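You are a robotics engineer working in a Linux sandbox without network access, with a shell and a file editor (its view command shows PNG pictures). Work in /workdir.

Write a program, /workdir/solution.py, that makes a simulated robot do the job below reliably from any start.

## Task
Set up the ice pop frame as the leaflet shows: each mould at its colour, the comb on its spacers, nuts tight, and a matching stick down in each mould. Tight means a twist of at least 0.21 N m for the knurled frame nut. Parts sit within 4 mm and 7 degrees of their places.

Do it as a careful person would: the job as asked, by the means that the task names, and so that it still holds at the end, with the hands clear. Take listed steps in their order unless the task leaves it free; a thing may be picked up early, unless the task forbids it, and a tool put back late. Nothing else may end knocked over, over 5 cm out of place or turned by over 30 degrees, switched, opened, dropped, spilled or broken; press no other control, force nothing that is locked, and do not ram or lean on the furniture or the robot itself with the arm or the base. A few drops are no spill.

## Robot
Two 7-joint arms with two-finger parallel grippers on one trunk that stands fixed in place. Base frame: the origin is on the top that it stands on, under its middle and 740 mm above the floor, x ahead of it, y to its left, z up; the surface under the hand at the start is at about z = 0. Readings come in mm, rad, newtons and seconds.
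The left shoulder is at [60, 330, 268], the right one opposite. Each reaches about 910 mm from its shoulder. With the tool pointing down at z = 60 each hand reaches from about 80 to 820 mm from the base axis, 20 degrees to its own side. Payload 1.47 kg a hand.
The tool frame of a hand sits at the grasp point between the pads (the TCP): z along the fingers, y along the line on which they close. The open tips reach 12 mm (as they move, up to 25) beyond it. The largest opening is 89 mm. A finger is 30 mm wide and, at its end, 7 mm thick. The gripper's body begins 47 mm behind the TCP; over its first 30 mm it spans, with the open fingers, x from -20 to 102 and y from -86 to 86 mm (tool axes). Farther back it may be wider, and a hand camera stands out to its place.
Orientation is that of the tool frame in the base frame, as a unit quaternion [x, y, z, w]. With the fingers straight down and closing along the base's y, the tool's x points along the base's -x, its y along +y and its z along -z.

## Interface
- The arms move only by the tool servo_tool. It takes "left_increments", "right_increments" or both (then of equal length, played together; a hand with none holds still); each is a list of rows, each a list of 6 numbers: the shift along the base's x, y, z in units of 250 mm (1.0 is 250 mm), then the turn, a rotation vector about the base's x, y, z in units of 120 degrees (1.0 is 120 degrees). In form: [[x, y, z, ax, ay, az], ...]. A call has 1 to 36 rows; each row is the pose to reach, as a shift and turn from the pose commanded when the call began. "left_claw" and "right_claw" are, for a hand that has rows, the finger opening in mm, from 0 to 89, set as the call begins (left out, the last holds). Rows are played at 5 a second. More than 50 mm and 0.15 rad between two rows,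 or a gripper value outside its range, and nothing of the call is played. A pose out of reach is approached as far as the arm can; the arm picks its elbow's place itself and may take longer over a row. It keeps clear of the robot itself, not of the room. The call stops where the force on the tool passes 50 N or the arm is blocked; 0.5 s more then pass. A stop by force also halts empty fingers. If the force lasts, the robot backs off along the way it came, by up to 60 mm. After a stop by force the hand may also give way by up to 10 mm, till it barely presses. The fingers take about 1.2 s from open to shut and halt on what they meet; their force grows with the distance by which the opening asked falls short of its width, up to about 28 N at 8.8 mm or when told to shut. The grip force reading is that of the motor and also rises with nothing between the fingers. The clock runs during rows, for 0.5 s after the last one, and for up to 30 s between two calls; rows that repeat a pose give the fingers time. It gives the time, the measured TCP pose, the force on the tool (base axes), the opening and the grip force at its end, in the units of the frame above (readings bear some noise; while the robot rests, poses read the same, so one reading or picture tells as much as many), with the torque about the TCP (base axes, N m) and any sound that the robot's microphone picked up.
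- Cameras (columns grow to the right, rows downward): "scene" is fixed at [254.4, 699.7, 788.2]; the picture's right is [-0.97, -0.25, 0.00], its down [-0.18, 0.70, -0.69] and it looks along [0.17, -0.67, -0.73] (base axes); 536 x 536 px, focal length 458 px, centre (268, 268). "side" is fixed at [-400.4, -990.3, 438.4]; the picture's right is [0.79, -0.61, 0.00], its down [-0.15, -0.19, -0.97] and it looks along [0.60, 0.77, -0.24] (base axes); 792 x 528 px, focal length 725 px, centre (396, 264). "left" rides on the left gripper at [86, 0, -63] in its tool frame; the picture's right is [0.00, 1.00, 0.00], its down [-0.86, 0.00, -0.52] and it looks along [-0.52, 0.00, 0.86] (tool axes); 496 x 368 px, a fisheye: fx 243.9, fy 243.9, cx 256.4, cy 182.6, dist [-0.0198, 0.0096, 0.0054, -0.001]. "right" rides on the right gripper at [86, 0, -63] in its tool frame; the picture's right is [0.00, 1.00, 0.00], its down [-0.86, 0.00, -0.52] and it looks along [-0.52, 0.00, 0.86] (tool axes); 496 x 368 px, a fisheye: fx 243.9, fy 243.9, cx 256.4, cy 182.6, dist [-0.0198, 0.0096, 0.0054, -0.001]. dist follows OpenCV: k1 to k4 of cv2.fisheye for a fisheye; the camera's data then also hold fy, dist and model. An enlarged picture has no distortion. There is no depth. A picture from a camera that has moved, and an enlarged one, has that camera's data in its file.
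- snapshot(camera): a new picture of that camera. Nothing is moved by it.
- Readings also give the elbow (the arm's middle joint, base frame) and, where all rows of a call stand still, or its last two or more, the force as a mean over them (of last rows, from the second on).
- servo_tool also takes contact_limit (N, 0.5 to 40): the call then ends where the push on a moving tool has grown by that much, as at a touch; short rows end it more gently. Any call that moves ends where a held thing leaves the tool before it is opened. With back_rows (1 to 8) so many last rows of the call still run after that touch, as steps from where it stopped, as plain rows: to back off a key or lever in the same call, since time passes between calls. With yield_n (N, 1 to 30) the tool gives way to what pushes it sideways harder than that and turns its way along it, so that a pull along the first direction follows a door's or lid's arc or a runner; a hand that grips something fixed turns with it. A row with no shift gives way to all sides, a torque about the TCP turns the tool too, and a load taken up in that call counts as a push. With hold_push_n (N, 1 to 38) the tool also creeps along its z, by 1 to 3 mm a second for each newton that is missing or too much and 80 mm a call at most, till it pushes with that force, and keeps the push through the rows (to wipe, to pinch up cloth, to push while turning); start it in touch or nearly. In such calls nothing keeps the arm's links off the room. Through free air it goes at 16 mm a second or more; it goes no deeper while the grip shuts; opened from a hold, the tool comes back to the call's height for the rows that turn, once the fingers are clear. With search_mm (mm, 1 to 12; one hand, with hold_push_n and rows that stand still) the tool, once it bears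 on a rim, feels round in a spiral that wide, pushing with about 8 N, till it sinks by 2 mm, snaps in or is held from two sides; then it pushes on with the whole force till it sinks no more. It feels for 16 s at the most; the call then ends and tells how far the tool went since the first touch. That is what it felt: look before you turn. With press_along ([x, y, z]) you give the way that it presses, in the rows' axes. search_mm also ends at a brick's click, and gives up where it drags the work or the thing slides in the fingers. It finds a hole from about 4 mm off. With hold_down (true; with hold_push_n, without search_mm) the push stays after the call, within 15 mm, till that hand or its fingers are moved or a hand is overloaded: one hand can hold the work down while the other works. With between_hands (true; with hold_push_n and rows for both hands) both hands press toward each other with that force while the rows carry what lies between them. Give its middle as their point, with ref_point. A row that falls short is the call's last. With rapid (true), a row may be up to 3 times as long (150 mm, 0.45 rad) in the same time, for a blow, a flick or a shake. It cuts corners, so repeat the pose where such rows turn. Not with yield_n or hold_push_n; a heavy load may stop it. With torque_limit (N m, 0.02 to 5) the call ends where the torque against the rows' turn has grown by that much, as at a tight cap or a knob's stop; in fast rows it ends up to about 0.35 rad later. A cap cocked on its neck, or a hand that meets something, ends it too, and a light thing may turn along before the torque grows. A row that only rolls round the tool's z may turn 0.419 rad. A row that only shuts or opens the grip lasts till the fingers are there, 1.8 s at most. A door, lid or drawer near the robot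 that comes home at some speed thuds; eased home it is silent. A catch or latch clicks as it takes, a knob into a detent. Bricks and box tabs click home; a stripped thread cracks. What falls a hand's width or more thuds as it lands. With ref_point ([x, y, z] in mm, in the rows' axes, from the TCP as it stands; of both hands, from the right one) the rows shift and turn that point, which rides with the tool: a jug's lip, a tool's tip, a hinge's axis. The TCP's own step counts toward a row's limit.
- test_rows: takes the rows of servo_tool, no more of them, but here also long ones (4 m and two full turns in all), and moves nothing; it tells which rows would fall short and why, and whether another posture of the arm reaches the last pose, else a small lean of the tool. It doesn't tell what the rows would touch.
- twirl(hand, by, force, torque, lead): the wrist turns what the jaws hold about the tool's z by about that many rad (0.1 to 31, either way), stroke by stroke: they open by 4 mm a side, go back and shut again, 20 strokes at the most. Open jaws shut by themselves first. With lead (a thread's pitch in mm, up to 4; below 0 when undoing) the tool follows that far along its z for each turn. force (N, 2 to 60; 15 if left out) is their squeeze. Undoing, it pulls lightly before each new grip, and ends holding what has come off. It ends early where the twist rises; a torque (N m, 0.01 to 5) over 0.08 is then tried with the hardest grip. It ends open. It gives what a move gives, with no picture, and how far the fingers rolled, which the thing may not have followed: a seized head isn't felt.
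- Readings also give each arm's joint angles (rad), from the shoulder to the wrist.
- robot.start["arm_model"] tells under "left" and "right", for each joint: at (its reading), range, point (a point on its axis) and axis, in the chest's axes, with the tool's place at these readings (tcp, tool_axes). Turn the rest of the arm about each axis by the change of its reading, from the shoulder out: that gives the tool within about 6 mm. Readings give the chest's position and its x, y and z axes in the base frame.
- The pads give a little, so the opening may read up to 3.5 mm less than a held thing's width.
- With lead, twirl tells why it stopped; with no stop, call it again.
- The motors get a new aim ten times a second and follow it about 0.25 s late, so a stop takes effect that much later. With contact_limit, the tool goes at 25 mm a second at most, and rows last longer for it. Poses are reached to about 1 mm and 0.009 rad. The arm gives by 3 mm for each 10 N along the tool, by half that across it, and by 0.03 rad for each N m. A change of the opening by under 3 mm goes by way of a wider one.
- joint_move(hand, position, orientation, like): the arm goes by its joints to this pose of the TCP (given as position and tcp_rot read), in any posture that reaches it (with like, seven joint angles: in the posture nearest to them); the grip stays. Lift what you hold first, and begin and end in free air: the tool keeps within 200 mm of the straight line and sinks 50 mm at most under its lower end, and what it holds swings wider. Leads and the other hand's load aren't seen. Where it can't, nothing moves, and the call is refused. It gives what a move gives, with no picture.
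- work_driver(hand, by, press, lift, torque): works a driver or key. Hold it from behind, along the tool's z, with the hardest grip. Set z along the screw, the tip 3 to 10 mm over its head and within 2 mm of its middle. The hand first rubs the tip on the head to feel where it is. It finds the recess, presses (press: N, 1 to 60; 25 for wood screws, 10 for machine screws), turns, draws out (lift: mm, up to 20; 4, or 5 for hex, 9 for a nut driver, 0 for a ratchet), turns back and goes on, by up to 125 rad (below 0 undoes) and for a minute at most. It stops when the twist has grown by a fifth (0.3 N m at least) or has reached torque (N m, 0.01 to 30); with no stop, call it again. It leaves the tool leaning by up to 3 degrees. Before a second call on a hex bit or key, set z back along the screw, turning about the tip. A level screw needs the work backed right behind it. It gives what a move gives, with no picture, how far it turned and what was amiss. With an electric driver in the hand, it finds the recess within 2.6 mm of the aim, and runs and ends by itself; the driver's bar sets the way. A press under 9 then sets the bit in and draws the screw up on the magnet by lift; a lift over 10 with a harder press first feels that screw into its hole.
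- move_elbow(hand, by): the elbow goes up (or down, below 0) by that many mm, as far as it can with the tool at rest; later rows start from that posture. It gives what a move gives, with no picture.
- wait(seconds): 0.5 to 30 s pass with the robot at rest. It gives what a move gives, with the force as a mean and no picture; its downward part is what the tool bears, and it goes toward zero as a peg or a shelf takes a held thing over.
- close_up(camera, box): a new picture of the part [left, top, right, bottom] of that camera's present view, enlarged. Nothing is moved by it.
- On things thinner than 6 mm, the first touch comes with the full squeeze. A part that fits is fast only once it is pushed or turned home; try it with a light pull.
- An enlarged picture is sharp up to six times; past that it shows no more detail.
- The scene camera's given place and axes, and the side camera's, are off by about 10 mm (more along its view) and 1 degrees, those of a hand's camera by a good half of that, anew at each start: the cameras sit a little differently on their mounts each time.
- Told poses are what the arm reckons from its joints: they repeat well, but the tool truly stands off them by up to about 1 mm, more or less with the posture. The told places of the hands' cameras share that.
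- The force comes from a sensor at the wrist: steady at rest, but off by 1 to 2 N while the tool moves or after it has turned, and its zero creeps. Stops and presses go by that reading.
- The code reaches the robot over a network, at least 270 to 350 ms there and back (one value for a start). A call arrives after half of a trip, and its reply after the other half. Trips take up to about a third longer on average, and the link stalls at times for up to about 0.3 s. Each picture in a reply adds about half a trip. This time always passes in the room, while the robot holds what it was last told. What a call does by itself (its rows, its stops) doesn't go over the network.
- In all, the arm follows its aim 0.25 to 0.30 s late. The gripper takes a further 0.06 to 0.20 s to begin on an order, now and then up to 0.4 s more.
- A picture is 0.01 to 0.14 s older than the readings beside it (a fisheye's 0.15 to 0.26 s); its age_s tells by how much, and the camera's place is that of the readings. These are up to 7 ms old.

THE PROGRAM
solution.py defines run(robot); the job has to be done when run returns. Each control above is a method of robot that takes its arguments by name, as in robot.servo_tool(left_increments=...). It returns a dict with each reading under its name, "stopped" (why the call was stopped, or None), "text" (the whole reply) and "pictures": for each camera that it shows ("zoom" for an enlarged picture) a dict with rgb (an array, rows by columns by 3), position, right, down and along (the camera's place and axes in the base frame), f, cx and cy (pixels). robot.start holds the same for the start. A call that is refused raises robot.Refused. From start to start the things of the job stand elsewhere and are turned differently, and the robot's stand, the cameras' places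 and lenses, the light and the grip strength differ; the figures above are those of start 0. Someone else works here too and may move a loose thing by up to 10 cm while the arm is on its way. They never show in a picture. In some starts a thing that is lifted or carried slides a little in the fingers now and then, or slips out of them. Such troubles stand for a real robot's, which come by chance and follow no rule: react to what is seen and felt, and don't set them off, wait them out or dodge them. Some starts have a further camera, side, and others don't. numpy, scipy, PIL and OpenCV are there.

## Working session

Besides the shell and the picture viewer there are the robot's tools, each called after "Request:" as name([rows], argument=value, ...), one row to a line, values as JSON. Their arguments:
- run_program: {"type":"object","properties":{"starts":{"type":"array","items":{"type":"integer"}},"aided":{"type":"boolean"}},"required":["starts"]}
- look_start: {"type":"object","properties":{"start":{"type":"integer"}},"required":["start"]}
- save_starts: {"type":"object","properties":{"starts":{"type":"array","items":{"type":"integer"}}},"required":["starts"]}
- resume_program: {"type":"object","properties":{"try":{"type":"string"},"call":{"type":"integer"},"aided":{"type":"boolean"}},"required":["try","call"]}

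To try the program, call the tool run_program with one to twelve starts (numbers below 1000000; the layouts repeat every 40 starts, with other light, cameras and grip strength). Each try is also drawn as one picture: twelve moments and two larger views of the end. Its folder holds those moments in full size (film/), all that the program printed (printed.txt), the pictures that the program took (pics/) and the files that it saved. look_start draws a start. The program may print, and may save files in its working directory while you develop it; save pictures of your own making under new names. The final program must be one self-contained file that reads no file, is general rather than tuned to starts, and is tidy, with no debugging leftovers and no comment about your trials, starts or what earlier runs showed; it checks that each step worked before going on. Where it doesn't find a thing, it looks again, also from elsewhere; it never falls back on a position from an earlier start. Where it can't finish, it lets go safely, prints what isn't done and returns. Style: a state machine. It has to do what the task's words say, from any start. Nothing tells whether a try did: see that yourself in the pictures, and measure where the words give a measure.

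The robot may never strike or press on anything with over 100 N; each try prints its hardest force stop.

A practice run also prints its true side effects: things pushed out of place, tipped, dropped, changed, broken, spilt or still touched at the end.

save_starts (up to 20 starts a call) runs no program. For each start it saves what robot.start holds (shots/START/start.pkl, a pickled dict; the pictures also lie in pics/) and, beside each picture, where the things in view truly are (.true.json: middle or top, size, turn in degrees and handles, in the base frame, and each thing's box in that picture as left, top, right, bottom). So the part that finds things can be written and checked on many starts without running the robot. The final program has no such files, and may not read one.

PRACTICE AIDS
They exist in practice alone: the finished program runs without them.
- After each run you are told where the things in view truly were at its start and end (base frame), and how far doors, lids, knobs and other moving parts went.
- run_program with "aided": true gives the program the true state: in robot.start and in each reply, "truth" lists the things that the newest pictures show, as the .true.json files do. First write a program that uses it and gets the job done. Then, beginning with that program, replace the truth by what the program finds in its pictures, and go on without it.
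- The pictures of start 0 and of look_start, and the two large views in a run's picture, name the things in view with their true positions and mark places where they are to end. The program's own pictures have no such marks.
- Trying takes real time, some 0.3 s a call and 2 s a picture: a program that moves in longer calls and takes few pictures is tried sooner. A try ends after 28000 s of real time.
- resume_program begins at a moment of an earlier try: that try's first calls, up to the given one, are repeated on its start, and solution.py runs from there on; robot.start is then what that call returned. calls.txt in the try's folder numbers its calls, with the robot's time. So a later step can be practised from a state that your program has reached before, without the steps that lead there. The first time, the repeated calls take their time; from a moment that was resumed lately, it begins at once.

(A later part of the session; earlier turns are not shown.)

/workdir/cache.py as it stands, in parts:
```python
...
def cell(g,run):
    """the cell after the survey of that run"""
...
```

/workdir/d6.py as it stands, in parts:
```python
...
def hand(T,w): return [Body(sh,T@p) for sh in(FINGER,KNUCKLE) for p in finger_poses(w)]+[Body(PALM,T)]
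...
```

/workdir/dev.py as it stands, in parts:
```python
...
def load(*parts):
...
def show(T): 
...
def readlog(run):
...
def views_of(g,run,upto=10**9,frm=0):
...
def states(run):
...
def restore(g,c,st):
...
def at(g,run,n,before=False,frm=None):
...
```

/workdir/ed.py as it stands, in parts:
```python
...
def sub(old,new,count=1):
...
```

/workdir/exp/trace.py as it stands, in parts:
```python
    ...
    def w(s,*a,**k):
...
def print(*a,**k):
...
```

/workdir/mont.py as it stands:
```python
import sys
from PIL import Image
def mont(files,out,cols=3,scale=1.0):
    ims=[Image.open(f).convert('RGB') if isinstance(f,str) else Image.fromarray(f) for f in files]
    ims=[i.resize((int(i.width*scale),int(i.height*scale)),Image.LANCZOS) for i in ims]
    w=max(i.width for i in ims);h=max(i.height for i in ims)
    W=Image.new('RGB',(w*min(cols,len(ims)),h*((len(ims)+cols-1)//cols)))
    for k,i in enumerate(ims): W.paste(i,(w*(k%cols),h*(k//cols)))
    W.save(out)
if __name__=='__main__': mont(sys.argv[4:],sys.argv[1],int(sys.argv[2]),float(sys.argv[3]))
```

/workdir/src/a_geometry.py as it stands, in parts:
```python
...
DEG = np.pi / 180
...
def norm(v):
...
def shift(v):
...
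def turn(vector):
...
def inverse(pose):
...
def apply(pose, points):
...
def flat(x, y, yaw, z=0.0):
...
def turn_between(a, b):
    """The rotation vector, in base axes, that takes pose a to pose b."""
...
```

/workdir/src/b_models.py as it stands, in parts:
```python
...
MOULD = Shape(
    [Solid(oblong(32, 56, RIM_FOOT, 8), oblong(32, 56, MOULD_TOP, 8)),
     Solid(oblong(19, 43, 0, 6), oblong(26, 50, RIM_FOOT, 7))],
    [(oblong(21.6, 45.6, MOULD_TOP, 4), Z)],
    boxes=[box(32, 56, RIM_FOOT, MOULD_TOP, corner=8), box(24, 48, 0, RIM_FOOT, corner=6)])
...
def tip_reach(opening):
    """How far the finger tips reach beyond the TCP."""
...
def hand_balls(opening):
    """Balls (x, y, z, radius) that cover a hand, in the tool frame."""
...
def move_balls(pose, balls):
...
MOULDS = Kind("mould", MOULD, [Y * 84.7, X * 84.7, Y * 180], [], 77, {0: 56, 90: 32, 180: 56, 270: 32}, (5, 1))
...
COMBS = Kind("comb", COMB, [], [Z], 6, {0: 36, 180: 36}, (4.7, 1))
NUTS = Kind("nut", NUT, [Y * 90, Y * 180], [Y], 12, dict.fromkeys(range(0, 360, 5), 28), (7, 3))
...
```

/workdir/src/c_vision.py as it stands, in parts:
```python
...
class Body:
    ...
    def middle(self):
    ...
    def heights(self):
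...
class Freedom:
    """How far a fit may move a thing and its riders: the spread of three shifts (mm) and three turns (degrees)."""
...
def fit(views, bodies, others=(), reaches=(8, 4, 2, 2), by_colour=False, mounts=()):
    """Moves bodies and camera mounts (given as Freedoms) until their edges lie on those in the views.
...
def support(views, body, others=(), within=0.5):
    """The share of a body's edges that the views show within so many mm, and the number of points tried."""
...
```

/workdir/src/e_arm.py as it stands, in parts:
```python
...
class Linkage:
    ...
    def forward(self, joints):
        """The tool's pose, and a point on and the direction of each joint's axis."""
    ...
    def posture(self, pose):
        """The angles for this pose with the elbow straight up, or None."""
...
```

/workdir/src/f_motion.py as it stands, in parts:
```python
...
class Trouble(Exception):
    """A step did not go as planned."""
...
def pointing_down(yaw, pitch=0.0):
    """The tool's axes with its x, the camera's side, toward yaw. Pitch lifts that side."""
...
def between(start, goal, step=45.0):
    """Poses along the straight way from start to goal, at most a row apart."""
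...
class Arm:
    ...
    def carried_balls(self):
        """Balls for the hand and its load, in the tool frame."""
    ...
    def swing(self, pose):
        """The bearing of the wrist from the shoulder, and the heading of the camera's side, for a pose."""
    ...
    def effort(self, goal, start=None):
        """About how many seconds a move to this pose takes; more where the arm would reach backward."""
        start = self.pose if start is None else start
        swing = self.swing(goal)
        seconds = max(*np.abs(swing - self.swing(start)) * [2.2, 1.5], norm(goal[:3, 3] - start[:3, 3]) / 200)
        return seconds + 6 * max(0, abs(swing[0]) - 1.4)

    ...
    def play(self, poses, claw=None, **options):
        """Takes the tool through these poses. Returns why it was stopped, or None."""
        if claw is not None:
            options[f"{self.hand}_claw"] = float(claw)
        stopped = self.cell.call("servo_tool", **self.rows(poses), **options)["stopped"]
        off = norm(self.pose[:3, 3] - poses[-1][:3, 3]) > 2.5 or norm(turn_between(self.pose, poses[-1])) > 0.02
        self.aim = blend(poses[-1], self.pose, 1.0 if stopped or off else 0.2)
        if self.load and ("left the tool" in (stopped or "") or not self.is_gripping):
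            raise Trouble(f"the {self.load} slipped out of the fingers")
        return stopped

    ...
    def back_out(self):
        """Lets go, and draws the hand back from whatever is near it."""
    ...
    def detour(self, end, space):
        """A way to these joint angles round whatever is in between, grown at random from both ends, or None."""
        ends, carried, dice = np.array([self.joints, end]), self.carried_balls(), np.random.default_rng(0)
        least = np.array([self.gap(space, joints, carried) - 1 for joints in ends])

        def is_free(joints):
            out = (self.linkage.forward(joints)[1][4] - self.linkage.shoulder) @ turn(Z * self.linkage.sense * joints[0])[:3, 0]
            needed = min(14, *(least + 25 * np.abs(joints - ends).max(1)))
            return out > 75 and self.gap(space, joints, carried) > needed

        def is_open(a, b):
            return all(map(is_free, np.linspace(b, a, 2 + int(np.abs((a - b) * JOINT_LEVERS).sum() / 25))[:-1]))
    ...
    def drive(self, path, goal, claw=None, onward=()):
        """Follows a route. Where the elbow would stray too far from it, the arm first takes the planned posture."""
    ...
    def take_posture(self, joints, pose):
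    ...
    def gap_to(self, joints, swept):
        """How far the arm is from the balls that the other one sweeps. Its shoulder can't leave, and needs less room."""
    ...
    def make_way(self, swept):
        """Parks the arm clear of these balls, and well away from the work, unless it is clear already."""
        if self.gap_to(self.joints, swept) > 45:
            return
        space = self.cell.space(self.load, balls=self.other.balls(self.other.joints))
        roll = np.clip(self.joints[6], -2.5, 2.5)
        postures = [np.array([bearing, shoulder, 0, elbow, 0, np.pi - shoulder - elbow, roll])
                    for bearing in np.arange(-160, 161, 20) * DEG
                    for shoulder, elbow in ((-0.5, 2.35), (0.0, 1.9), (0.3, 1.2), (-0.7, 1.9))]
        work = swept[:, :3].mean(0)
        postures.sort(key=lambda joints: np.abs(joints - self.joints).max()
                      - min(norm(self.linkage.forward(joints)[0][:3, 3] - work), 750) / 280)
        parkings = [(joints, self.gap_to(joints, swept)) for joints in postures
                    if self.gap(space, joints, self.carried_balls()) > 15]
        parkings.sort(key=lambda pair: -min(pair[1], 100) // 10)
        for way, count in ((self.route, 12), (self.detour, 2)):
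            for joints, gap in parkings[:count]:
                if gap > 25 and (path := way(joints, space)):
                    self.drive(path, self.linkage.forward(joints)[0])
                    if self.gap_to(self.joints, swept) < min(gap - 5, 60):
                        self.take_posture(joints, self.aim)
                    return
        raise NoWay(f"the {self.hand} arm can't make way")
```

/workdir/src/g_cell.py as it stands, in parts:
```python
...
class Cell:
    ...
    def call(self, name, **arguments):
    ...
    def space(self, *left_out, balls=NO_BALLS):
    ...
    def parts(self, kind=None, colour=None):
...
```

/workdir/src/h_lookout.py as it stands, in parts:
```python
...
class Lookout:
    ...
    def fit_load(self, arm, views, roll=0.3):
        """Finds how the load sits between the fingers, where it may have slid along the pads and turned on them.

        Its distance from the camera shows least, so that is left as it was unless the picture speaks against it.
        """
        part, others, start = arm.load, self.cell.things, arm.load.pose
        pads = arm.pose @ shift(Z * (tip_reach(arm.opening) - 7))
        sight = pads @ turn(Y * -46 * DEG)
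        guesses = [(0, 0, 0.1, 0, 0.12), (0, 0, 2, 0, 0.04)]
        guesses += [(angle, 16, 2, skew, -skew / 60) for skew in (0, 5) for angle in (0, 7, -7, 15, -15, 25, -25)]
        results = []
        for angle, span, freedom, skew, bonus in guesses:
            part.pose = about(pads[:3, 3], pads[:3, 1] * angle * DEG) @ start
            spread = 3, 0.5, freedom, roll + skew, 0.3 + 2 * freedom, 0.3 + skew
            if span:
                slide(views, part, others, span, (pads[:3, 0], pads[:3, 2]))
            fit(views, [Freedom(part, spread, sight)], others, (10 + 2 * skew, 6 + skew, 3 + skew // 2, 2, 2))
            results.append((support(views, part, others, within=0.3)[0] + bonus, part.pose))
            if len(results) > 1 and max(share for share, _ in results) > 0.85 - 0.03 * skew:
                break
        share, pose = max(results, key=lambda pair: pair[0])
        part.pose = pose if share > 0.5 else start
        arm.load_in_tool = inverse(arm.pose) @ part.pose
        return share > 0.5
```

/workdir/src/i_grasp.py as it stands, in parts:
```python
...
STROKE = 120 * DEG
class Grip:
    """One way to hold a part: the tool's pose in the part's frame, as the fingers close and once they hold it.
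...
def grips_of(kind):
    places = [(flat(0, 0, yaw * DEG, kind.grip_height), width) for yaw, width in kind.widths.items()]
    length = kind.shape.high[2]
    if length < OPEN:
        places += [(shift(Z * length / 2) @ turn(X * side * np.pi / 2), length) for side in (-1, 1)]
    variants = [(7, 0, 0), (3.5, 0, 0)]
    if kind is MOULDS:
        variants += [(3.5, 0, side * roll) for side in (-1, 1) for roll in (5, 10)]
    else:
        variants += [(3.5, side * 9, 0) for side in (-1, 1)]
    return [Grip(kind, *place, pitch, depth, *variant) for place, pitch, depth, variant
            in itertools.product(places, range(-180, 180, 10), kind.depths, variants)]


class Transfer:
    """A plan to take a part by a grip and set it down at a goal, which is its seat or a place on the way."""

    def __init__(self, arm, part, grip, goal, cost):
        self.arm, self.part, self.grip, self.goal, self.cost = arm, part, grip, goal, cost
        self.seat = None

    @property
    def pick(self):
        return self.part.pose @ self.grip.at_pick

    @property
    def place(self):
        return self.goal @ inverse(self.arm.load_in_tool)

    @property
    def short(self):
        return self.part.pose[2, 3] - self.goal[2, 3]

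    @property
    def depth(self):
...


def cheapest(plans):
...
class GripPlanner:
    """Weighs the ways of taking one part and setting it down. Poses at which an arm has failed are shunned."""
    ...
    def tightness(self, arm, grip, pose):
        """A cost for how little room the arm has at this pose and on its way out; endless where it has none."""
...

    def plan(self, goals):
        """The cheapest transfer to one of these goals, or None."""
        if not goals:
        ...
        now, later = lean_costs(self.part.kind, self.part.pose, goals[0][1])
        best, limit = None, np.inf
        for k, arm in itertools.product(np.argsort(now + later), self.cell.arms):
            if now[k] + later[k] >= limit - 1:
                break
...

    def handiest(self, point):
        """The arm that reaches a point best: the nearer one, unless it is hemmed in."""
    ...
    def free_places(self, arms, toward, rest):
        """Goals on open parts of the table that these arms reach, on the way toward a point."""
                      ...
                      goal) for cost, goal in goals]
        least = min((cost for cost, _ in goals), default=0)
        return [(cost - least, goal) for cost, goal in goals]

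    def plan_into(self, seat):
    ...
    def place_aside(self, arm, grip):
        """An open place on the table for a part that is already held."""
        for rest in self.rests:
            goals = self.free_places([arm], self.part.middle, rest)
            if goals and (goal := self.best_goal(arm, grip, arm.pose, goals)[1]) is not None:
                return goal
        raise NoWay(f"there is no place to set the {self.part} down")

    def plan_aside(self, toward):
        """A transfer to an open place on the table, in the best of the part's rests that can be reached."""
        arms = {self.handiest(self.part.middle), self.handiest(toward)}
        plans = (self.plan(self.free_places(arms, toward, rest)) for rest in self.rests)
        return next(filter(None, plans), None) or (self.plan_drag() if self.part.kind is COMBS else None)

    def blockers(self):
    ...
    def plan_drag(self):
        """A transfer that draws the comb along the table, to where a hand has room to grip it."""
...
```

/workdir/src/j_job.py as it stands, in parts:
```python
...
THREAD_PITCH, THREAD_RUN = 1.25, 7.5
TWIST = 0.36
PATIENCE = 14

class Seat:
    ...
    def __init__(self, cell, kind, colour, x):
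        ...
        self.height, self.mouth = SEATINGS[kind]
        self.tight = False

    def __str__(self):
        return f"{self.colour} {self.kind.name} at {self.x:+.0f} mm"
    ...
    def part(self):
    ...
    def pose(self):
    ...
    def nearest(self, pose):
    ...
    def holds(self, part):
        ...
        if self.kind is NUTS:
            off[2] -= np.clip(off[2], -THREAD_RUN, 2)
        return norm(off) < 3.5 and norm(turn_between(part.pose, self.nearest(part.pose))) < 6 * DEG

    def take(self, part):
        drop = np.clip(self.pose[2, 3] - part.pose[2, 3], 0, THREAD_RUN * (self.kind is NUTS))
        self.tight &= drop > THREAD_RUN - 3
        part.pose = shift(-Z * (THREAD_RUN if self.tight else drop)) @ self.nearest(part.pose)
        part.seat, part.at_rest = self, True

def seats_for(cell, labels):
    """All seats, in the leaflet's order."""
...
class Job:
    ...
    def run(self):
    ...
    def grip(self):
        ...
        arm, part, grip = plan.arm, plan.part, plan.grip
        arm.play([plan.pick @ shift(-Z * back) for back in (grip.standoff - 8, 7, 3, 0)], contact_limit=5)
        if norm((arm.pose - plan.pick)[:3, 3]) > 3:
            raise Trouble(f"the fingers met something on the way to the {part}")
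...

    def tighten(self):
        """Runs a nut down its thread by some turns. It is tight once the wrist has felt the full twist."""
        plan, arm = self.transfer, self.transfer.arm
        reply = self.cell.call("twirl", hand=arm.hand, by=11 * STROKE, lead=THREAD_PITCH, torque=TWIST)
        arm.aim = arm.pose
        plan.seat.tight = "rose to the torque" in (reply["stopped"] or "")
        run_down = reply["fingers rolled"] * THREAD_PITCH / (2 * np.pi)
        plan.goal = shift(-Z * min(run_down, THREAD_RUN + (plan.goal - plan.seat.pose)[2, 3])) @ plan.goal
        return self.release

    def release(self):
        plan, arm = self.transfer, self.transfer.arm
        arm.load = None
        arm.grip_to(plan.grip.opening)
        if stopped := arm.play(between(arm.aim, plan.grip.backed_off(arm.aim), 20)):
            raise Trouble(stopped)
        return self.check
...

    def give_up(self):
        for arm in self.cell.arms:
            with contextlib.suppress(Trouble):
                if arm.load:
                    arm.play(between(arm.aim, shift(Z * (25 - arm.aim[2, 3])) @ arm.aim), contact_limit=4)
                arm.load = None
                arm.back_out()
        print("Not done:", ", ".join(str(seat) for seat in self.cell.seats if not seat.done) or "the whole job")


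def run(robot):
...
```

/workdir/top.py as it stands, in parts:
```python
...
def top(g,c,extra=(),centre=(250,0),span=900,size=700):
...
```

View /workdir/v/a.png

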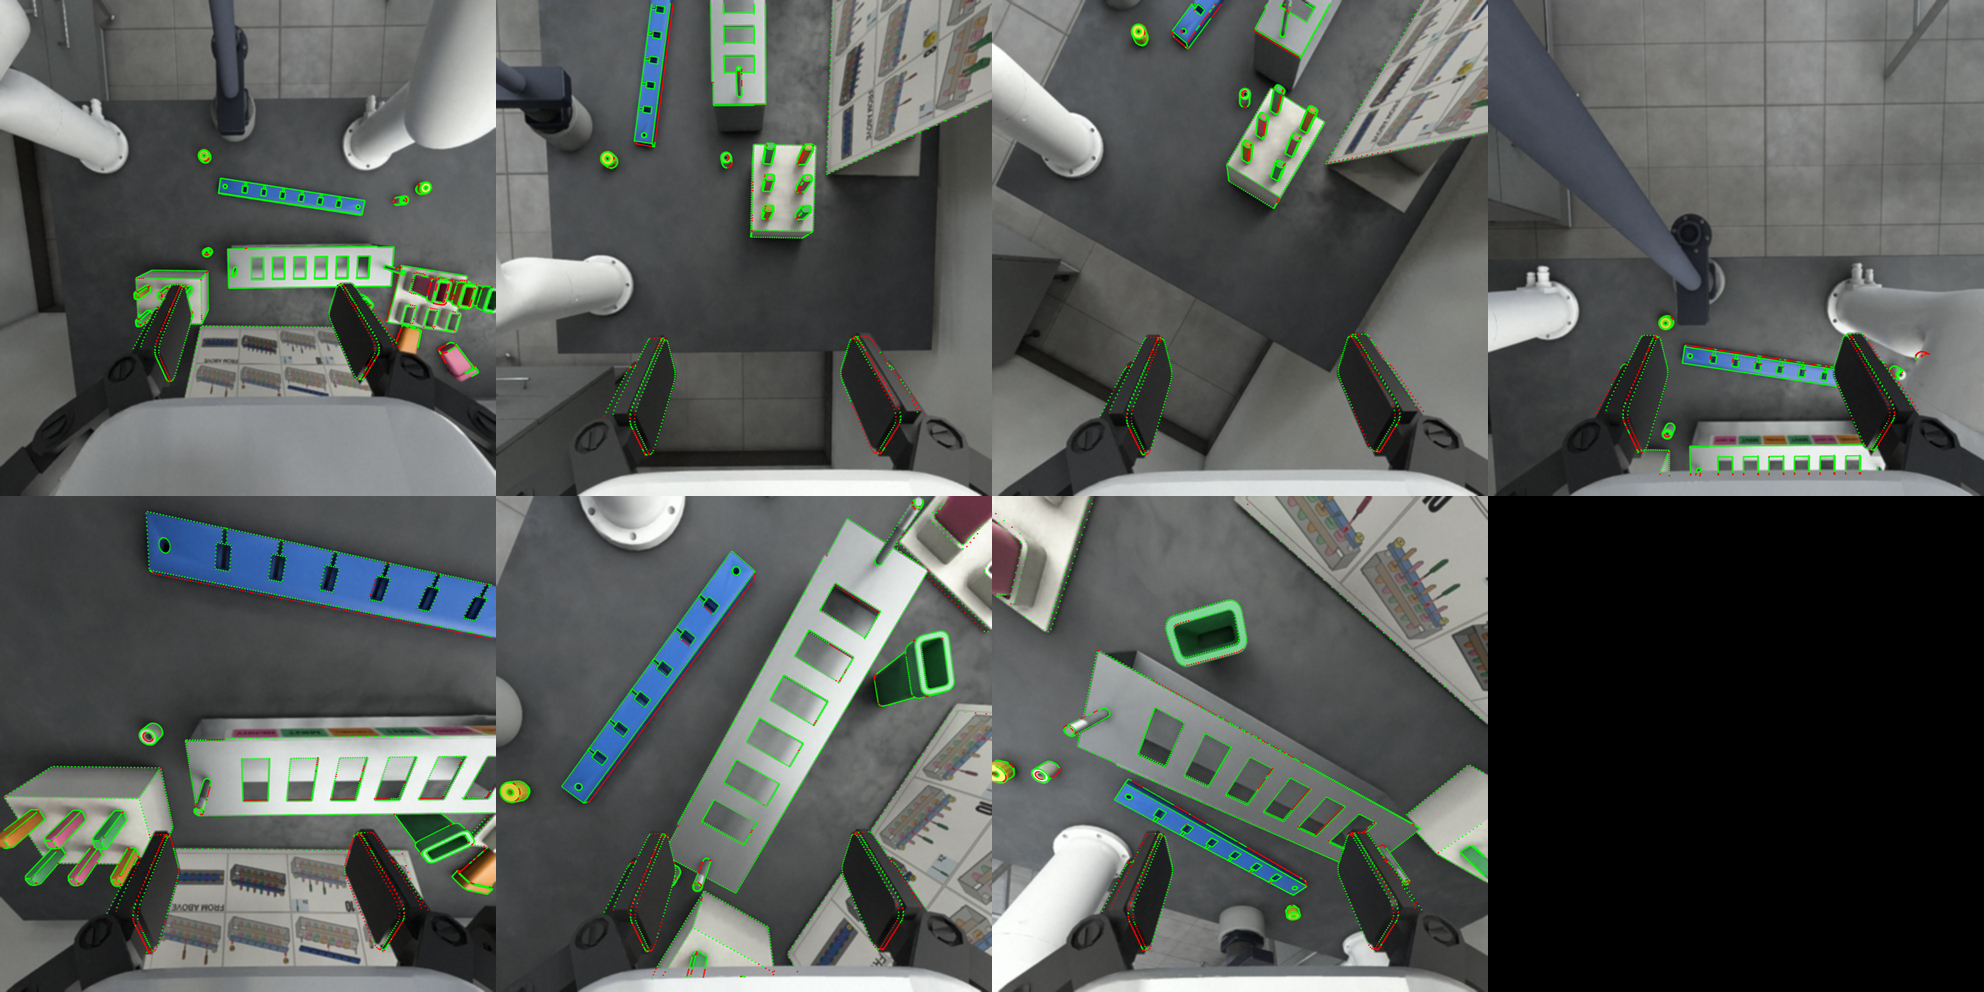

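```bash
cd /workdir && ls runs/024_start83 && cat > d33.py <<'E'
from dev import *
import sys
g=load();globals().update(g)
def one(run):
    S=states(run);out=[]
    for prev,st in zip(S,S[1:]):
        if st[1]!='aim': continue
        c,V=views_of(g,run,st[0],st[0]-1);part=restore(g,c,prev)
        if part.kind.name not in sys.argv[1]: continue
        arm=V[0].arm;start=part.pose;others=c.things;views=V[::-1]
        pads = arm.pose @ shift(Z * (tip_reach(arm.opening) - 7))
        sight = pads @ turn(Y * -46 * DEG);s='%s %d %s %s'%(run[-3:],st[0],arm.hand[0],part.colour[0])
        for angle, span, freedom, skew in [(0,0,.1,0),(0,0,2,0),(0,0,2,5)]:
            part.pose=start;roll=.3
            spread = 3, 0.5, freedom, roll + skew, 0.3 + 2 * freedom, 0.3 + skew
            fit(views, [Freedom(part, spread, sight)], others, (10 + 2 * skew, 6 + skew, 3 + skew // 2, 2, 2))
            I=inverse(arm.pose);A,B=I@start,I@part.pose
            s+=' [%.1f %.1f %.1f|%.1f %.1f %.1f] %.2f'%(*(B[:3,3]-A[:3,3]),*turn_between(A,B)/DEG,support(views, part, others, within=0.3)[0])
        out.append(s)
    return '\n'.join(out[:3])
from multiprocessing import Pool
with Pool(2) as p:
    for o in p.imap(one,sys.argv[2:]): print(o)
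E
python3 d33.py stick runs/024_start{83,55,62,49,59,76,79,86,112}
```

```text
calls.txt
film
film.png
log.pkl
notes.txt
pics
printed.txt
solution.py
states.pkl
t83 348 r o [-0.0 -0.3 0.3|-0.1 -0.2 0.0] 0.56 [-0.9 -0.4 1.7|-0.1 -0.0 0.1] 0.66 [-0.9 -0.3 1.6|-0.1 -0.0 2.3] 0.64
t83 380 l o [-0.3 -0.7 -0.2|0.2 -0.0 0.1] 0.60 [-0.3 -0.7 -0.1|0.3 0.0 0.0] 0.61 [-0.8 -0.7 0.4|0.1 -0.1 3.8] 0.70
t83 397 r p [-1.1 -0.9 -0.5|0.4 -0.3 0.1] 0.50 [-1.5 -0.9 0.3|0.5 -0.0 0.1] 0.54 [0.4 -0.6 3.3|0.1 2.9 7.0] 0.61
t55 321 r o [-0.2 -0.5 0.0|0.4 -0.1 -0.0] 0.74 [-0.9 -0.3 1.9|0.2 0.9 0.0] 0.74 [-0.8 -0.4 1.8|0.2 0.8 1.0] 0.75
t55 338 r o [0.3 -0.9 -0.1|0.4 0.3 -0.0] 0.75 [0.1 -0.9 0.7|0.4 0.7 -0.0] 0.76 [-0.2 -0.8 1.3|0.2 0.4 3.9] 0.76
t55 355 r p [-0.7 -0.4 0.0|0.2 -0.4 0.0] 0.75 [-1.4 -0.3 1.4|0.1 0.3 0.1] 0.76 [-0.7 -0.4 0.3|0.0 -0.2 4.8] 0.81
t62 304 r o [-0.3 0.7 0.1|-0.1 -0.2 -0.1] 0.66 [-0.9 0.6 1.2|-0.1 -0.3 -0.1] 0.66 [-1.0 0.6 1.4|-0.0 -0.1 -3.8] 0.75
t62 324 r o [-0.5 0.1 0.2|0.2 -0.4 0.1] 0.76 [-1.2 0.3 2.3|-0.1 1.0 -0.0] 0.75 [-0.7 0.1 1.1|0.1 0.3 5.1] 0.80
t62 341 r p [-0.8 -0.0 -0.3|0.3 -0.3 0.1] 0.78 [-2.2 0.1 2.7|-0.1 0.8 0.0] 0.77 [-1.4 -0.1 1.3|0.1 0.0 5.1] 0.81
t49 352 r o [-1.0 0.6 0.1|0.0 -0.7 -0.1] 0.73 [-1.2 0.6 0.6|0.0 -0.4 -0.0] 0.74 [-1.5 0.5 0.5|0.1 -0.6 3.1] 0.77
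t49 369 r o [-0.7 -0.4 -0.0|0.3 -0.5 0.0] 0.74 [-1.3 -0.4 1.3|0.3 0.3 0.0] 0.77 [0.4 -0.4 1.7|0.2 1.5 5.8] 0.74
t49 386 r p [-0.0 -0.5 -0.4|0.4 0.2 0.0] 0.77 [0.0 -0.4 0.2|0.3 0.7 -0.0] 0.78 [-0.1 -0.6 0.1|0.4 0.5 5.0] 0.80
t59 355 l o [-1.5 0.3 -0.7|-0.2 -0.5 -0.0] 0.65 [-2.5 0.1 2.8|0.0 1.5 0.0] 0.74 [-2.4 0.2 2.7|-0.1 1.4 2.3] 0.75
t59 376 r o [0.4 -0.9 -0.1|0.3 0.3 -0.1] 0.74 [-0.5 -1.1 2.0|0.5 1.1 -0.0] 0.76 [0.3 -0.9 0.0|0.3 0.3 -0.1] 0.74
t59 393 r p [-1.0 -0.3 -0.0|0.2 -0.6 -0.1] 0.77 [-1.8 -0.4 0.6|0.2 -1.0 -0.1] 0.76 [-0.3 0.1 2.6|-0.4 1.5 -0.5] 0.70
t76 329 r o [0.1 -0.4 0.5|0.2 -0.2 0.0] 0.80 [-0.1 -0.4 0.9|0.2 -0.1 0.1] 0.81 [-0.5 -0.4 1.8|0.2 -0.1 2.6] 0.81
t76 346 r o [0.3 0.7 0.7|-0.5 -0.3 -0.2] 0.70 [-0.0 0.7 1.1|-0.5 -0.2 -0.2] 0.72 [0.1 0.8 1.2|0.2 -0.2 -3.4] 0.80
t76 363 r p [-0.2 0.7 -0.6|-0.4 0.2 -0.0] 0.69 [-0.9 0.6 1.4|-0.3 1.3 0.0] 0.78 [-0.9 0.6 1.4|-0.3 1.3 0.4] 0.78
t79 308 r o [-0.3 -0.1 0.0|0.1 -0.2 0.0] 0.71 [-0.7 -0.0 1.4|-0.1 0.5 0.0] 0.78 [-0.6 0.2 1.4|-0.3 0.6 -1.1] 0.74
t79 325 r o [-0.2 -0.7 0.2|0.2 -0.3 -0.0] 0.60 [-1.0 -0.9 2.2|0.4 0.8 0.0] 0.66 [-0.3 -0.6 -0.4|0.2 -0.9 -4.4] 0.62
t79 345 r p [0.2 -0.5 0.2|0.2 0.0 -0.0] 0.72 [0.2 -0.5 0.1|0.2 -0.1 -0.0] 0.72 [0.9 -0.6 -1.1|0.3 -0.7 -4.4] 0.78
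t86 337 l o [-0.1 -0.3 0.2|0.3 -0.2 0.0] 0.76 [-1.5 0.1 3.4|-0.1 1.5 0.0] 0.76 [-1.5 -0.1 3.3|0.0 1.4 -1.8] 0.80
t86 359 r o [-1.0 0.1 -0.1|0.0 -0.6 0.0] 0.78 [-1.8 0.2 2.3|-0.2 1.0 0.0] 0.73 [0.0 0.6 2.1|-0.4 1.8 0.7] 0.67
t86 376 r p [-0.8 0.2 0.3|0.0 -0.7 -0.0] 0.78 [-1.5 0.3 2.7|-0.3 1.1 0.0] 0.73 [-1.1 0.3 1.7|-0.2 0.4 3.5] 0.76
112 318 r o [-0.7 -0.5 -0.0|0.3 -0.4 0.0] 0.75 [-1.3 -0.5 0.8|0.3 -0.5 0.0] 0.74 [-1.2 -0.4 0.9|0.2 -0.2 4.3] 0.79
112 335 r o [0.0 -0.3 0.2|0.0 -0.1 0.0] 0.77 [-0.0 -0.3 0.3|0.0 -0.0 0.0] 0.77 [-0.2 -0.2 0.9|-0.2 0.0 4.4] 0.81
112 352 r p [-0.3 -0.3 -0.5|0.2 0.1 0.0] 0.78 [-0.8 -0.3 0.7|0.1 0.6 0.1] 0.80 [-0.5 -0.3 0.4|0.1 0.5 5.2] 0.83
```

```bash
cd /workdir && python3 - <<'E'
from dev import *
import os
for run in sorted(glob.glob('runs/0[12][0-9]_*')):
    if not os.path.exists(run+'/log.pkl'): continue
    L=readlog(run);claw={'left':89,'right':89};ev=[];w={};picks=0
    for n,name,k,r in L[1:]:
        if isinstance(r,str) or 'left_gripper_force' not in r: continue
        for h in claw:
            if h+'_claw' in k:
                claw[h]=k[h+'_claw']
                if claw[h]==0: w[h]=r[h+'_gripper_width'];picks+=1
            elif claw[h]==0 and name!='twirl' and w.get(h,0)>2 and (r[h+'_gripper_force']<15 or abs(r[h+'_gripper_width']-w[h])>3):
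                ev.append((n,w[h],r[h+'_gripper_width'],r[h+'_gripper_force'],(r.get('stopped') or '')[30:90]));w[h]=r[h+'_gripper_width']
        if 'thud' in r['text'] or 'sound' in r['text']: ev.append((n,[l for l in r['text'].split('\n') if 'thud' in l or 'sound' in l][0][:60]))
    if ev: print(run[5:],picks,ev[:5])
E
grep -h "load \[" runs/02[24]*/notes.txt | awk '{gsub(/[\[\]|]/," "); if ($6>2.5 || $6<-2.5 || $8>3 || $8<-3) print}' | wc -l;  grep -h "load \[" runs/02[24]*/notes.txt | wc -l; grep  "load \[" runs/02[24]*/notes.txt | awk '{gsub(/[\[\]|]/," "); if ($(NF-5)>3.5 || $(NF-5)<-3.5 || $(NF-3)>3 || $(NF-3)<-3) print}' | cut -c6-100
```

```text
013_start0 10 [(200, 36.0, 36.0, 0.1, ''), (202, 36.0, 0.0, 20.3, 'the held thing left the tool; the commanded pose is now the ')]
015_start0 10 [(74, 56.1, 0.0, 22.2, ' the held thing left the tool; the commanded pose is now the'), (74, 'heard: thud')]
016_start4 16 [(94, 56.0, 54.0, 1.1, ''), (96, 54.0, 0.0, 23.2, 'the held thing left the tool; the commanded pose is now the '), (164, 56.0, 55.3, 0.0, ''), (166, 55.3, 0.0, 21.2, 'the held thing left the tool; the commanded pose is now the ')]
021_start0 20 [(90, 56.1, 16.0, 0.9, ' the held thing left the tool; the commanded pose is now the'), (91, 16.0, 0.0, 21.3, '')]
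021_start15 10 [(342, 'heard: thud'), (430, 'heard: thud')]
022_start54 18 [(238, 26.0, 0.0, 18.6, 'the held thing left the tool; the commanded pose is now the ')]
022_start67 14 [(208, 20.0, 0.0, 16.8, '')]
024_start59 19 [(53, 55.9, 55.9, 0.2, '')]
29
359
022_start42/notes.txt: 58   110     load  0.4 -0.3 7.9 -0.1 0.3 0.0  0.88 580
022_start42/notes.txt:117   213     load  -0.3 0.5 13.0 -0.8 1.0 0.3  0.83 474
022_start43/notes.txt:169   360     load  -3.5 -0.8 5.6 -0.1 -0.4 0.3  0.68 458
022_start45/notes.txt:140   252     load  -0.0 -0.1 6.2 0.0 0.4 0.0  0.89 602
022_start47/notes.txt: 82   151     load  -1.9 -0.5 5.4 0.2 -0.6 0.1  0.79 576
022_start47/notes.txt:153   265     load  -0.9 0.3 5.9 0.1 -0.2 -0.0  0.78 580
022_start54/notes.txt:124   217     load  0.1 0.5 6.6 0.1 -1.1 -0.1  0.79 576
022_start54/notes.txt:161   277     load  -1.1 -0.2 3.9 -0.2 -0.4 -0.0  0.90 580
022_start61/notes.txt:121   221     load  -2.1 -0.3 3.7 0.2 -0.9 -0.0  0.80 584
022_start61/notes.txt:352   868     load  -5.1 0.1 4.3 -0.1 2.0 0.0  0.74 558
022_start67/notes.txt:211   366     load  -10.8 0.9 13.6 0.9 -14.5 -4.6  0.82 38
024_start107/notes.txt: 64   137     load  0.5 0.1 6.1 0.6 -0.5 -0.1  0.84 598
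024_start59/notes.txt: 60   121     load  -0.3 0.1 4.5 0.6 -0.7 -0.2  0.92 580
024_start59/notes.txt:114   204     load  0.4 0.3 5.7 -0.1 -0.5 -0.1  0.81 580
024_start59/notes.txt:132   241     load  -0.5 -0.7 4.0 4.6 -0.5 -0.7  0.88 610
024_start83/notes.txt:489  1071     load  -3.7 0.4 4.0 0.3 1.6 0.0  0.80 598
```

```bash
cd /workdir && cp -r src bak/src4 && cat ed.py build.py && python3 - <<'E'
from ed import *
# nuts
sub('''        self.tight = False

    def __str__''','''        self.run_down, self.tight = 0.0, False

    def __str__''')
sub('''        drop = np.clip(self.pose[2, 3] - part.pose[2, 3], 0, THREAD_RUN * (self.kind is NUTS))
        self.tight &= drop > THREAD_RUN - 3
        part.pose = shift(-Z * (THREAD_RUN if self.tight else drop)) @ self.nearest(part.pose)
''','''        part.pose = shift(-Z * self.run_down) @ self.nearest(part.pose)
''')
sub('''off[2] -= np.clip(off[2], -THREAD_RUN, 2)
        return norm(off) < 3.5 and norm(turn_between(part.pose, self.nearest(part.pose))) < 6 * DEG''',
'''off[2] -= np.clip(off[2], -THREAD_RUN, 2)
        askew = turn_between(part.pose, self.nearest(part.pose)) * [1, 1, 0.5]
        return norm(off) < 3.5 and norm(askew) < 6 * DEG''')
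span('    def tighten(self):','    def release(self):','''    def tighten(self):
        """Runs a nut down by some turns. It is tight if it takes the full twist at the end of its thread."""
        plan, arm, seat = self.transfer, self.transfer.arm, self.transfer.seat
        reply = self.cell.call("twirl", hand=arm.hand, by=11 * STROKE, lead=THREAD_PITCH, torque=TWIST)
        seat.run_down = min(THREAD_RUN, seat.run_down + THREAD_PITCH * reply["fingers rolled"] / (2 * np.pi))
        seat.tight = "rose to the torque" in (reply["stopped"] or "")
        if seat.tight and seat.run_down < THREAD_RUN - 3:
            print(f"The {seat} binds, and is turned back.")
            turns = seat.run_down / THREAD_PITCH + 1
            seat.run_down, seat.tight = 0.0, False
            self.cell.call("twirl", hand=arm.hand, by=-2 * np.pi * turns, lead=-THREAD_PITCH, torque=2 * TWIST)
        arm.aim = arm.pose
        plan.goal = shift(-Z * seat.run_down) @ seat.nearest(plan.goal)
        return self.release

''')
sub('''        arm.play([plan.pick @ shift(-Z * back) for back in (grip.standoff - 8, 7, 3, 0)], contact_limit=5)
''','''        last = [plan.pick @ shift(-Z * back) for back in (7, 3, 0)]
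        first = plan.pick @ shift(Z * (8 - grip.standoff))
        arm.play([first] + between(first, last[0]) + last[1:], contact_limit=5)
''')
span('    def give_up(self):','        print("Not done','''    def give_up(self):
        """Lowers what is held until it rests on something, lets go, and tells what is left to do."""
        for arm in self.cell.arms:
            with contextlib.suppress(Trouble):
                if arm.load:
                    arm.play(between(arm.aim, shift(-Z * arm.load.heights.min()) @ arm.aim), contact_limit=4)
            arm.load = None
            with contextlib.suppress(Trouble):
                arm.back_out()
''')
sub('PATIENCE = 14','PATIENCE = 25')
# slips
sub('''        if self.load and ("left the tool" in (stopped or "") or not self.is_gripping):
            raise Trouble(f"the {self.load} slipped out of the fingers")
''','''        if self.load and not self.is_gripping:
            self.cell.call("wait", seconds=1.5)
        if self.load and ("left the tool" in (stopped or "") or not self.is_gripping):
            raise Trouble(f"the {self.load} slipped out of the fingers")
''')
# odd postures
sub('''        ends, carried, dice = np.array([self.joints, end]), self.carried_balls(), np.random.default_rng(0)
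''','''        start, carried, dice = self.linkage.posture(self.pose), self.carried_balls(), np.random.default_rng(0)
        ends = np.array([self.joints if start is None else start, end])
''')
sub('''        return seconds + 6 * max(0, abs(swing[0]) - 1.4)''','''        inward = -np.sign(self.linkage.shoulder[1]) * swing[0]
        return seconds + 6 * max(0, abs(inward) - 1.4) + 30 * max(0, inward - 1.6)''')
sub('''more where the arm would reach backward."""''','''more to reach backward, or behind the stand."""''')
sub('''                if gap > 25 and (path := way(joints, space)):
                    self.drive(path, self.linkage.forward(joints)[0])
                    if self.gap_to(self.joints, swept) < min(gap - 5, 60):
                        self.take_posture(joints, self.aim)
                    return
''','''                if gap > 25 and (path := way(joints, space)):
                    with contextlib.suppress(NoWay):
                        self.drive(path, self.linkage.forward(joints)[0])
                        if self.gap_to(self.joints, swept) < min(gap - 5, 60):
                            self.take_posture(joints, self.aim)
                        return
''')
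# skew only for moulds
sub('''        guesses += [(angle, 16, 2, skew, -skew / 60) for skew in (0, 5) for angle in (0, 7, -7, 15, -15, 25, -25)]
''','''        for skew in (0, 5) if part.kind is MOULDS else (0,):
            guesses += [(angle, 16, 2, skew, -skew / 60) for angle in (0, 7, -7, 15, -15, 25, -25)]
''')
# grips at a mould's foot
span('''    variants = [(7, 0, 0), (3.5, 0, 0)]''','class Transfer:','''    holds = list(itertools.product(places, range(-180, 180, 10)))
    variants = [(7, 0, 0), (3.5, 0, 0)]
    if kind is MOULDS:
        variants += [(3.5, 0, side * roll) for side in (-1, 1) for roll in (5, 10)]
        at_foot = [(flat(0, 0, yaw * DEG, 22), width - 10) for yaw, width in kind.widths.items()]
        holds += itertools.product(at_foot, [side * pitch for side in (-1, 1) for pitch in range(60, 160, 10)])
    else:
        variants += [(3.5, side * 9, 0) for side in (-1, 1)]
    return [Grip(kind, *place, pitch, depth, *variant)
            for (place, pitch), depth, variant in itertools.product(holds, kind.depths, variants)]


''')
E
cat d22.py; python3 - <<'E'
from dev import *
import time
g=load();globals().update(g)
c,V,p=at(g,'runs/024_start65',41);a=c.arms[0]
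end=a.linkage.posture(shift([640,320,150])@pointing_down(0.6));t=time.time()
print(a.joints,a.linkage.posture(a.pose));P=a.detour(end,c.space());print(P and len(P),time.time()-t)
E
```

```text
import glob
def sub(old,new,count=1):
    hits=[f for f in sorted(glob.glob('/workdir/src/*.py')) if old in open(f).read()]
    assert len(hits)==1,(hits,old[:70]);s=open(hits[0]).read();assert s.count(old)==count,(s.count(old),old[:70])
    open(hits[0],'w').write(s.replace(old,new))
def span(a,b,new):
    hits=[f for f in sorted(glob.glob('/workdir/src/*.py')) if a in open(f).read()]
    assert len(hits)==1,(hits,a);s=open(hits[0]).read();assert s.count(a)==1,a
    i=s.index(a);j=len(s) if b is None else s.index(b,i+len(a));open(hits[0],'w').write(s[:i]+new+s[j:])
import glob,sys
src=''.join(open(f).read() for f in sorted(glob.glob('/workdir/src/*.py')))
for a in sys.argv[1:]: src+=open(f'/workdir/exp/{a}.py').read()
compile(src,'solution.py','exec');open('/workdir/solution.py','w').write(src);print(len(src.splitlines()),'lines')
from cache import *
import time,sys
g=load();globals().update(g)
for run in sys.argv[1:]:
    c=cell(g,run);print(run);seats=c.seats=seats_for(c,'orange pink green orange green pink'.split())
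    for k in range(30):
        todo=[s for s in seats if not s.done]
        if not todo: break
        todo=[s for s in todo if (s.kind,s.colour)==(todo[0].kind,todo[0].colour)]
        parts=[p for p in c.parts(todo[0].kind,todo[0].colour) if not p.seat or p.seat in todo];t=time.time()
        try: tr=next_transfer(c,parts,todo,[])
        except Trouble as e: print('   FAIL',e);break
        p=tr.part
        if not tr.seat or tr.cost>10 or time.time()-t>4 or p.seat: print('   ',p,np.int32(p.middle),'twirl' if p.seat else 'direct' if tr.seat else 'staged','%s w%d/%d p%d r%d cost %.1f lean %.0f -> %s t%.0f'%(tr.arm.hand,tr.grip.width,tr.grip.opening,tr.grip.pitch,tr.grip.roll,tr.cost,180-tilt_of(p.pose@tr.grip.in_part)/DEG,np.int32(tr.goal[:3,3]),tilt_of(tr.goal)/DEG),'%.1fs'%(time.time()-t))
        if p.seat: p.seat.tight=True
        p.pose=tr.goal;p.at_rest=True
        if tr.seat: tr.seat.take(p)
[-0.091 -0.986  1.461  0.792  0.658  2.241  1.84 ] [ 2.51687527  0.55359129  0.          0.82271292 -0.33845724  2.14535878
  2.38693941]
134 0.6233787536621094
```

```bash
cd /workdir && python3 d22.py runs/024_start107 runs/024_start83 runs/024_start112 runs/024_start65 2>&1 | grep -v twirl | cut -c1-160; cat exp/logtail.py
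```

```text
runs/024_start107
    orange mould [181 274  13] staged right w46/60 p-80 r0 cost 31.0 lean 5 -> [132 139   9] t85 1.0s
    orange mould [111 102  13] staged right w56/70 p-70 r0 cost 32.5 lean 15 -> [ 386 -181    0] t0 0.5s
    white spacer [  66 -228   11] direct left w20/34 p-20 r0 cost 10.6 lean 20 -> [ 286 -205   79] t0 0.4s
    yellow nut [ 146 -281    9] direct left w28/42 p-20 r0 cost 20.6 lean 20 -> [ 286 -205  121] t0 1.5s
runs/024_start83
    orange mould [582 463  13] staged left w46/60 p70 r0 cost 21.7 lean 15 -> [552 675   0] t0 0.3s
    pink mould [638 602  13] staged left w46/53 p70 r-10 cost 31.6 lean 15 -> [632 515   0] t0 0.2s
runs/024_start112
runs/024_start65


# ======== dev only
import pickle, time, traceback
class Logged:
    def __init__(s, robot):
        s.r, s.start, s.Refused, s.n, s.t = robot, robot.start, robot.Refused, 0, 0
        s.f = open('log.pkl', 'wb'); s.txt = open('notes.txt', 'w'); s.put('start', {}, robot.start); globals()['LOG'] = s
    def put(s, name, k, r):
        if isinstance(r, dict):
            s.t = r.get('t', s.t)
            r = dict(r, pictures={c: {a: b for a, b in p.items() if a != 'rgb'} for c, p in r.get('pictures', {}).items()})
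        pickle.dump((s.n, name, k, r), s.f); s.f.flush()
    def note(s, *a): print('%3d %5.0f' % (s.n, s.t), *a, file=s.txt, flush=True)
    def __getattr__(s, name):
        def f(**k):
            s.n += 1
            try: r = getattr(s.r, name)(**k)
            except s.r.Refused as e: s.put(name, k, str(e)); s.note('REFUSED', name, e); raise
            s.put(name, k, r)
            if r.get('stopped'): s.note('stopped', name, r['stopped'][:230])
            return r
        return f
```

```bash
cd /workdir && python3 - <<'E'
from ed import *
sub("range(60, 160, 10)","range(80, 160, 10)")
from cache import *
from top import top
g=load();globals().update(g)
c=cell(g,'runs/024_start107');c.seats=seats_for(c,'orange pink green orange green pink'.split())
p=min(c.parts(MOULDS,'orange'),key=lambda p:p.middle[2]);P=GripPlanner(c,p,[])
t=c.seats[1].pose[:3,3];arms={P.handiest(p.middle),P.handiest(t)};print([a.hand for a in arms])
G=P.free_places(arms,t,MOULDS.rests[1])
for cost,go in sorted(G,key=lambda x:x[0])[:12]: print('%.1f'%cost,apply(go,MOULD.middle).round(),show(go))
tr=P.plan_aside(t);print(tr.cost,tr.arm.hand,tr.grip.pitch,tr.grip.width,P.tightness(tr.arm,tr.grip,tr.pick),P.tightness(tr.arm,tr.grip,tr.goal@tr.grip.in_part),show(tr.goal))
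print([ (gr.pitch,gr.opening,gr.roll,round(P.tightness(c.arms[0],gr,p.pose@gr.at_pick),1)) for gr in grips_of(MOULDS) if gr.width==46 and gr.roll==0 and (p.pose@gr.at_pick)[2,2]<-.5 and gr.cost<3])
cv2.imwrite('v/a.png',top(g,c,move_balls(tr.pick,hand_balls(tr.grip.opening)),span=1300,size=700)[...,::-1])
E
```

```text
['left', 'right']
0.0 [ -14. -175.   13.] (28.2 -175.0 9.5 | 0.00 84.70 180.00)
0.0 [ -14. -175.   13.] (22.6 -154.1 9.5 | 0.00 84.70 -150.00)
7.2 [ -14. -175.   13.] (-49.8 -195.9 9.5 | -0.00 84.70 30.00)
7.7 [ -14. -175.   13.] (-55.5 -175.0 9.5 | 0.00 84.70 0.00)
20.0 [111. 103.  13.] (111.2 61.1 9.5 | 0.00 84.70 90.00)
20.0 [111. 103.  13.] (132.1 139.1 9.5 | -0.00 84.70 -120.00)
20.0 [111. 103.  13.] (111.2 144.7 9.5 | 0.00 84.70 -90.00)
20.3 [ 386. -182.   13.] (386.3 -223.8 9.5 | 0.00 84.70 90.00)
20.3 [ 386. -182.   13.] (386.3 -140.1 9.5 | 0.00 84.70 -90.00)
30.0 [ -14. -175.   13.] (-34.5 -211.2 9.5 | 0.00 84.70 60.00)
30.0 [ -14. -175.   13.] (-13.6 -216.8 9.5 | 0.00 84.70 90.00)
30.0 [ -14. -175.   13.] (7.3 -211.2 9.5 | 0.00 84.70 120.00)
30.544173537125353 right -80 46 5.86425912472284 0.0 (132.1 139.1 9.5 | -0.00 84.70 -120.00)
[(80, 60, 0, inf), (90, 60, 0, inf), (100, 60, 0, inf), (110, 60, 0, inf), (120, 60, 0, inf), (130, 60, 0, inf), (140, 60, 0, inf), (-80, 60, 0, inf), (-90, 60, 0, inf), (-100, 60, 0, inf), (-110, 60, 0, inf), (-120, 60, 0, inf), (-130, 60, 0, inf), (-140, 60, 0, inf)]
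```

View /workdir/v/a.png

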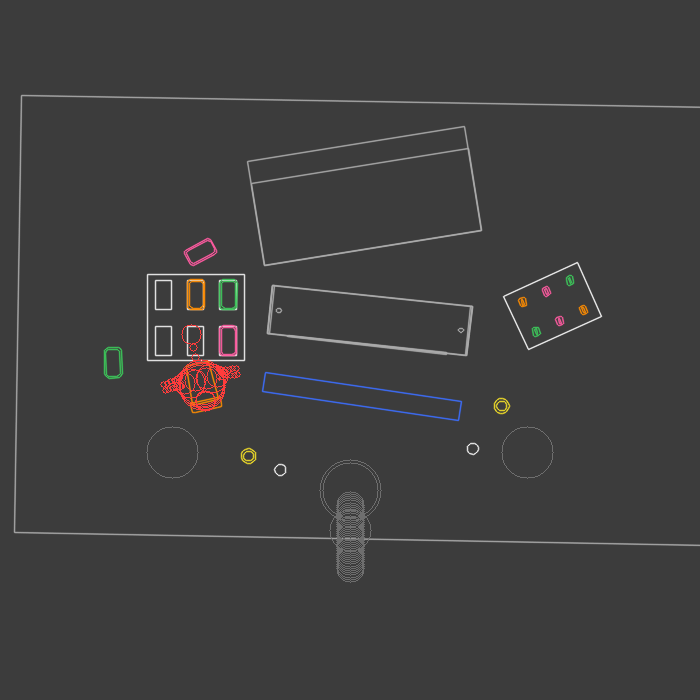

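```bash
cd /workdir && python3 - <<'E'
from ed import *
sub('''    def plan(self, goals):
        """The cheapest transfer to one of these goals, or None."""''','''    def plan(self, goals, arms=None):
        """The cheapest transfer to one of these goals, or None."""''')
sub('''        best, limit = None, np.inf
        for k, arm in itertools.product(np.argsort(now + later), self.cell.arms):''','''        later += min(cost for cost, _ in goals)
        best, limit = None, np.inf
        for k, arm in itertools.product(np.argsort(now + later), arms or self.cell.arms):''')
sub('''        least = min((cost for cost, _ in goals), default=0)
        return [(cost - least, goal) for cost, goal in goals]
''','''        return goals
''')
sub('''        arms = {self.handiest(self.part.middle), self.handiest(toward)}
        plans = (self.plan(self.free_places(arms, toward, rest)) for rest in self.rests)
        return next(filter(None, plans), None) or (self.plan_drag() if self.part.kind is COMBS else None)
''','''        for rest in self.rests:
            if plan := cheapest(self.plan(self.free_places({arm, self.handiest(toward)}, toward, rest), [arm])
                                for arm in self.cell.arms):
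                return plan
        return self.plan_drag() if self.part.kind is COMBS else None
''')
E
ls runs/*/states.pkl | awk -F/ '{print $2}' | tr '\n' ' '; sed -i "s/if not tr.seat or tr.cost>10 or time.time()-t>4 or p.seat:/if not tr.seat or tr.cost>22 or time.time()-t>6:/" d22.py; python3 d22.py runs/024_start107 runs/024_start83 2>&1 | cut -c1-160
```

```text
010_start12 010_start6 012_start15 012_start16 012_start25 012_start3 012_start32 012_start33 013_start0 013_start1 015_start0 015_start11 015_start33 016_start11 016_start4 017_start4 018_start4 019_start4 020_start4 021_start0 021_start15 021_start3 021_start33 022_start42 022_start43 022_start45 022_start46 022_start47 022_start50 022_start52 022_start54 022_start56 022_start61 022_start67 022_start72 024_start107 024_start112 024_start49 024_start55 024_start59 024_start62 024_start65 024_start76 024_start77 024_start79 024_start83 024_start86 runs/024_start107
    orange mould [181 274  13] staged right w46/60 p-80 r0 cost 18.8 lean 5 -> [ 442 -287    9] t85 1.2s
    orange mould [ 463 -323   13] direct right w56/70 p-20 r0 cost 29.0 lean 65 -> [302 -60   9] t0 0.3s
runs/024_start83
    orange mould [582 463  13] staged left w56/70 p-70 r0 cost 27.2 lean 15 -> [292 435   0] t0 0.2s
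    pink mould [638 602  13] staged left w46/60 p80 r0 cost 8.2 lean 5 -> [632 473   9] t85 1.3s
    pink mould [632 515  13] staged left w56/70 p50 r0 cost 17.7 lean 35 -> [632 495   0] t0 0.4s
```

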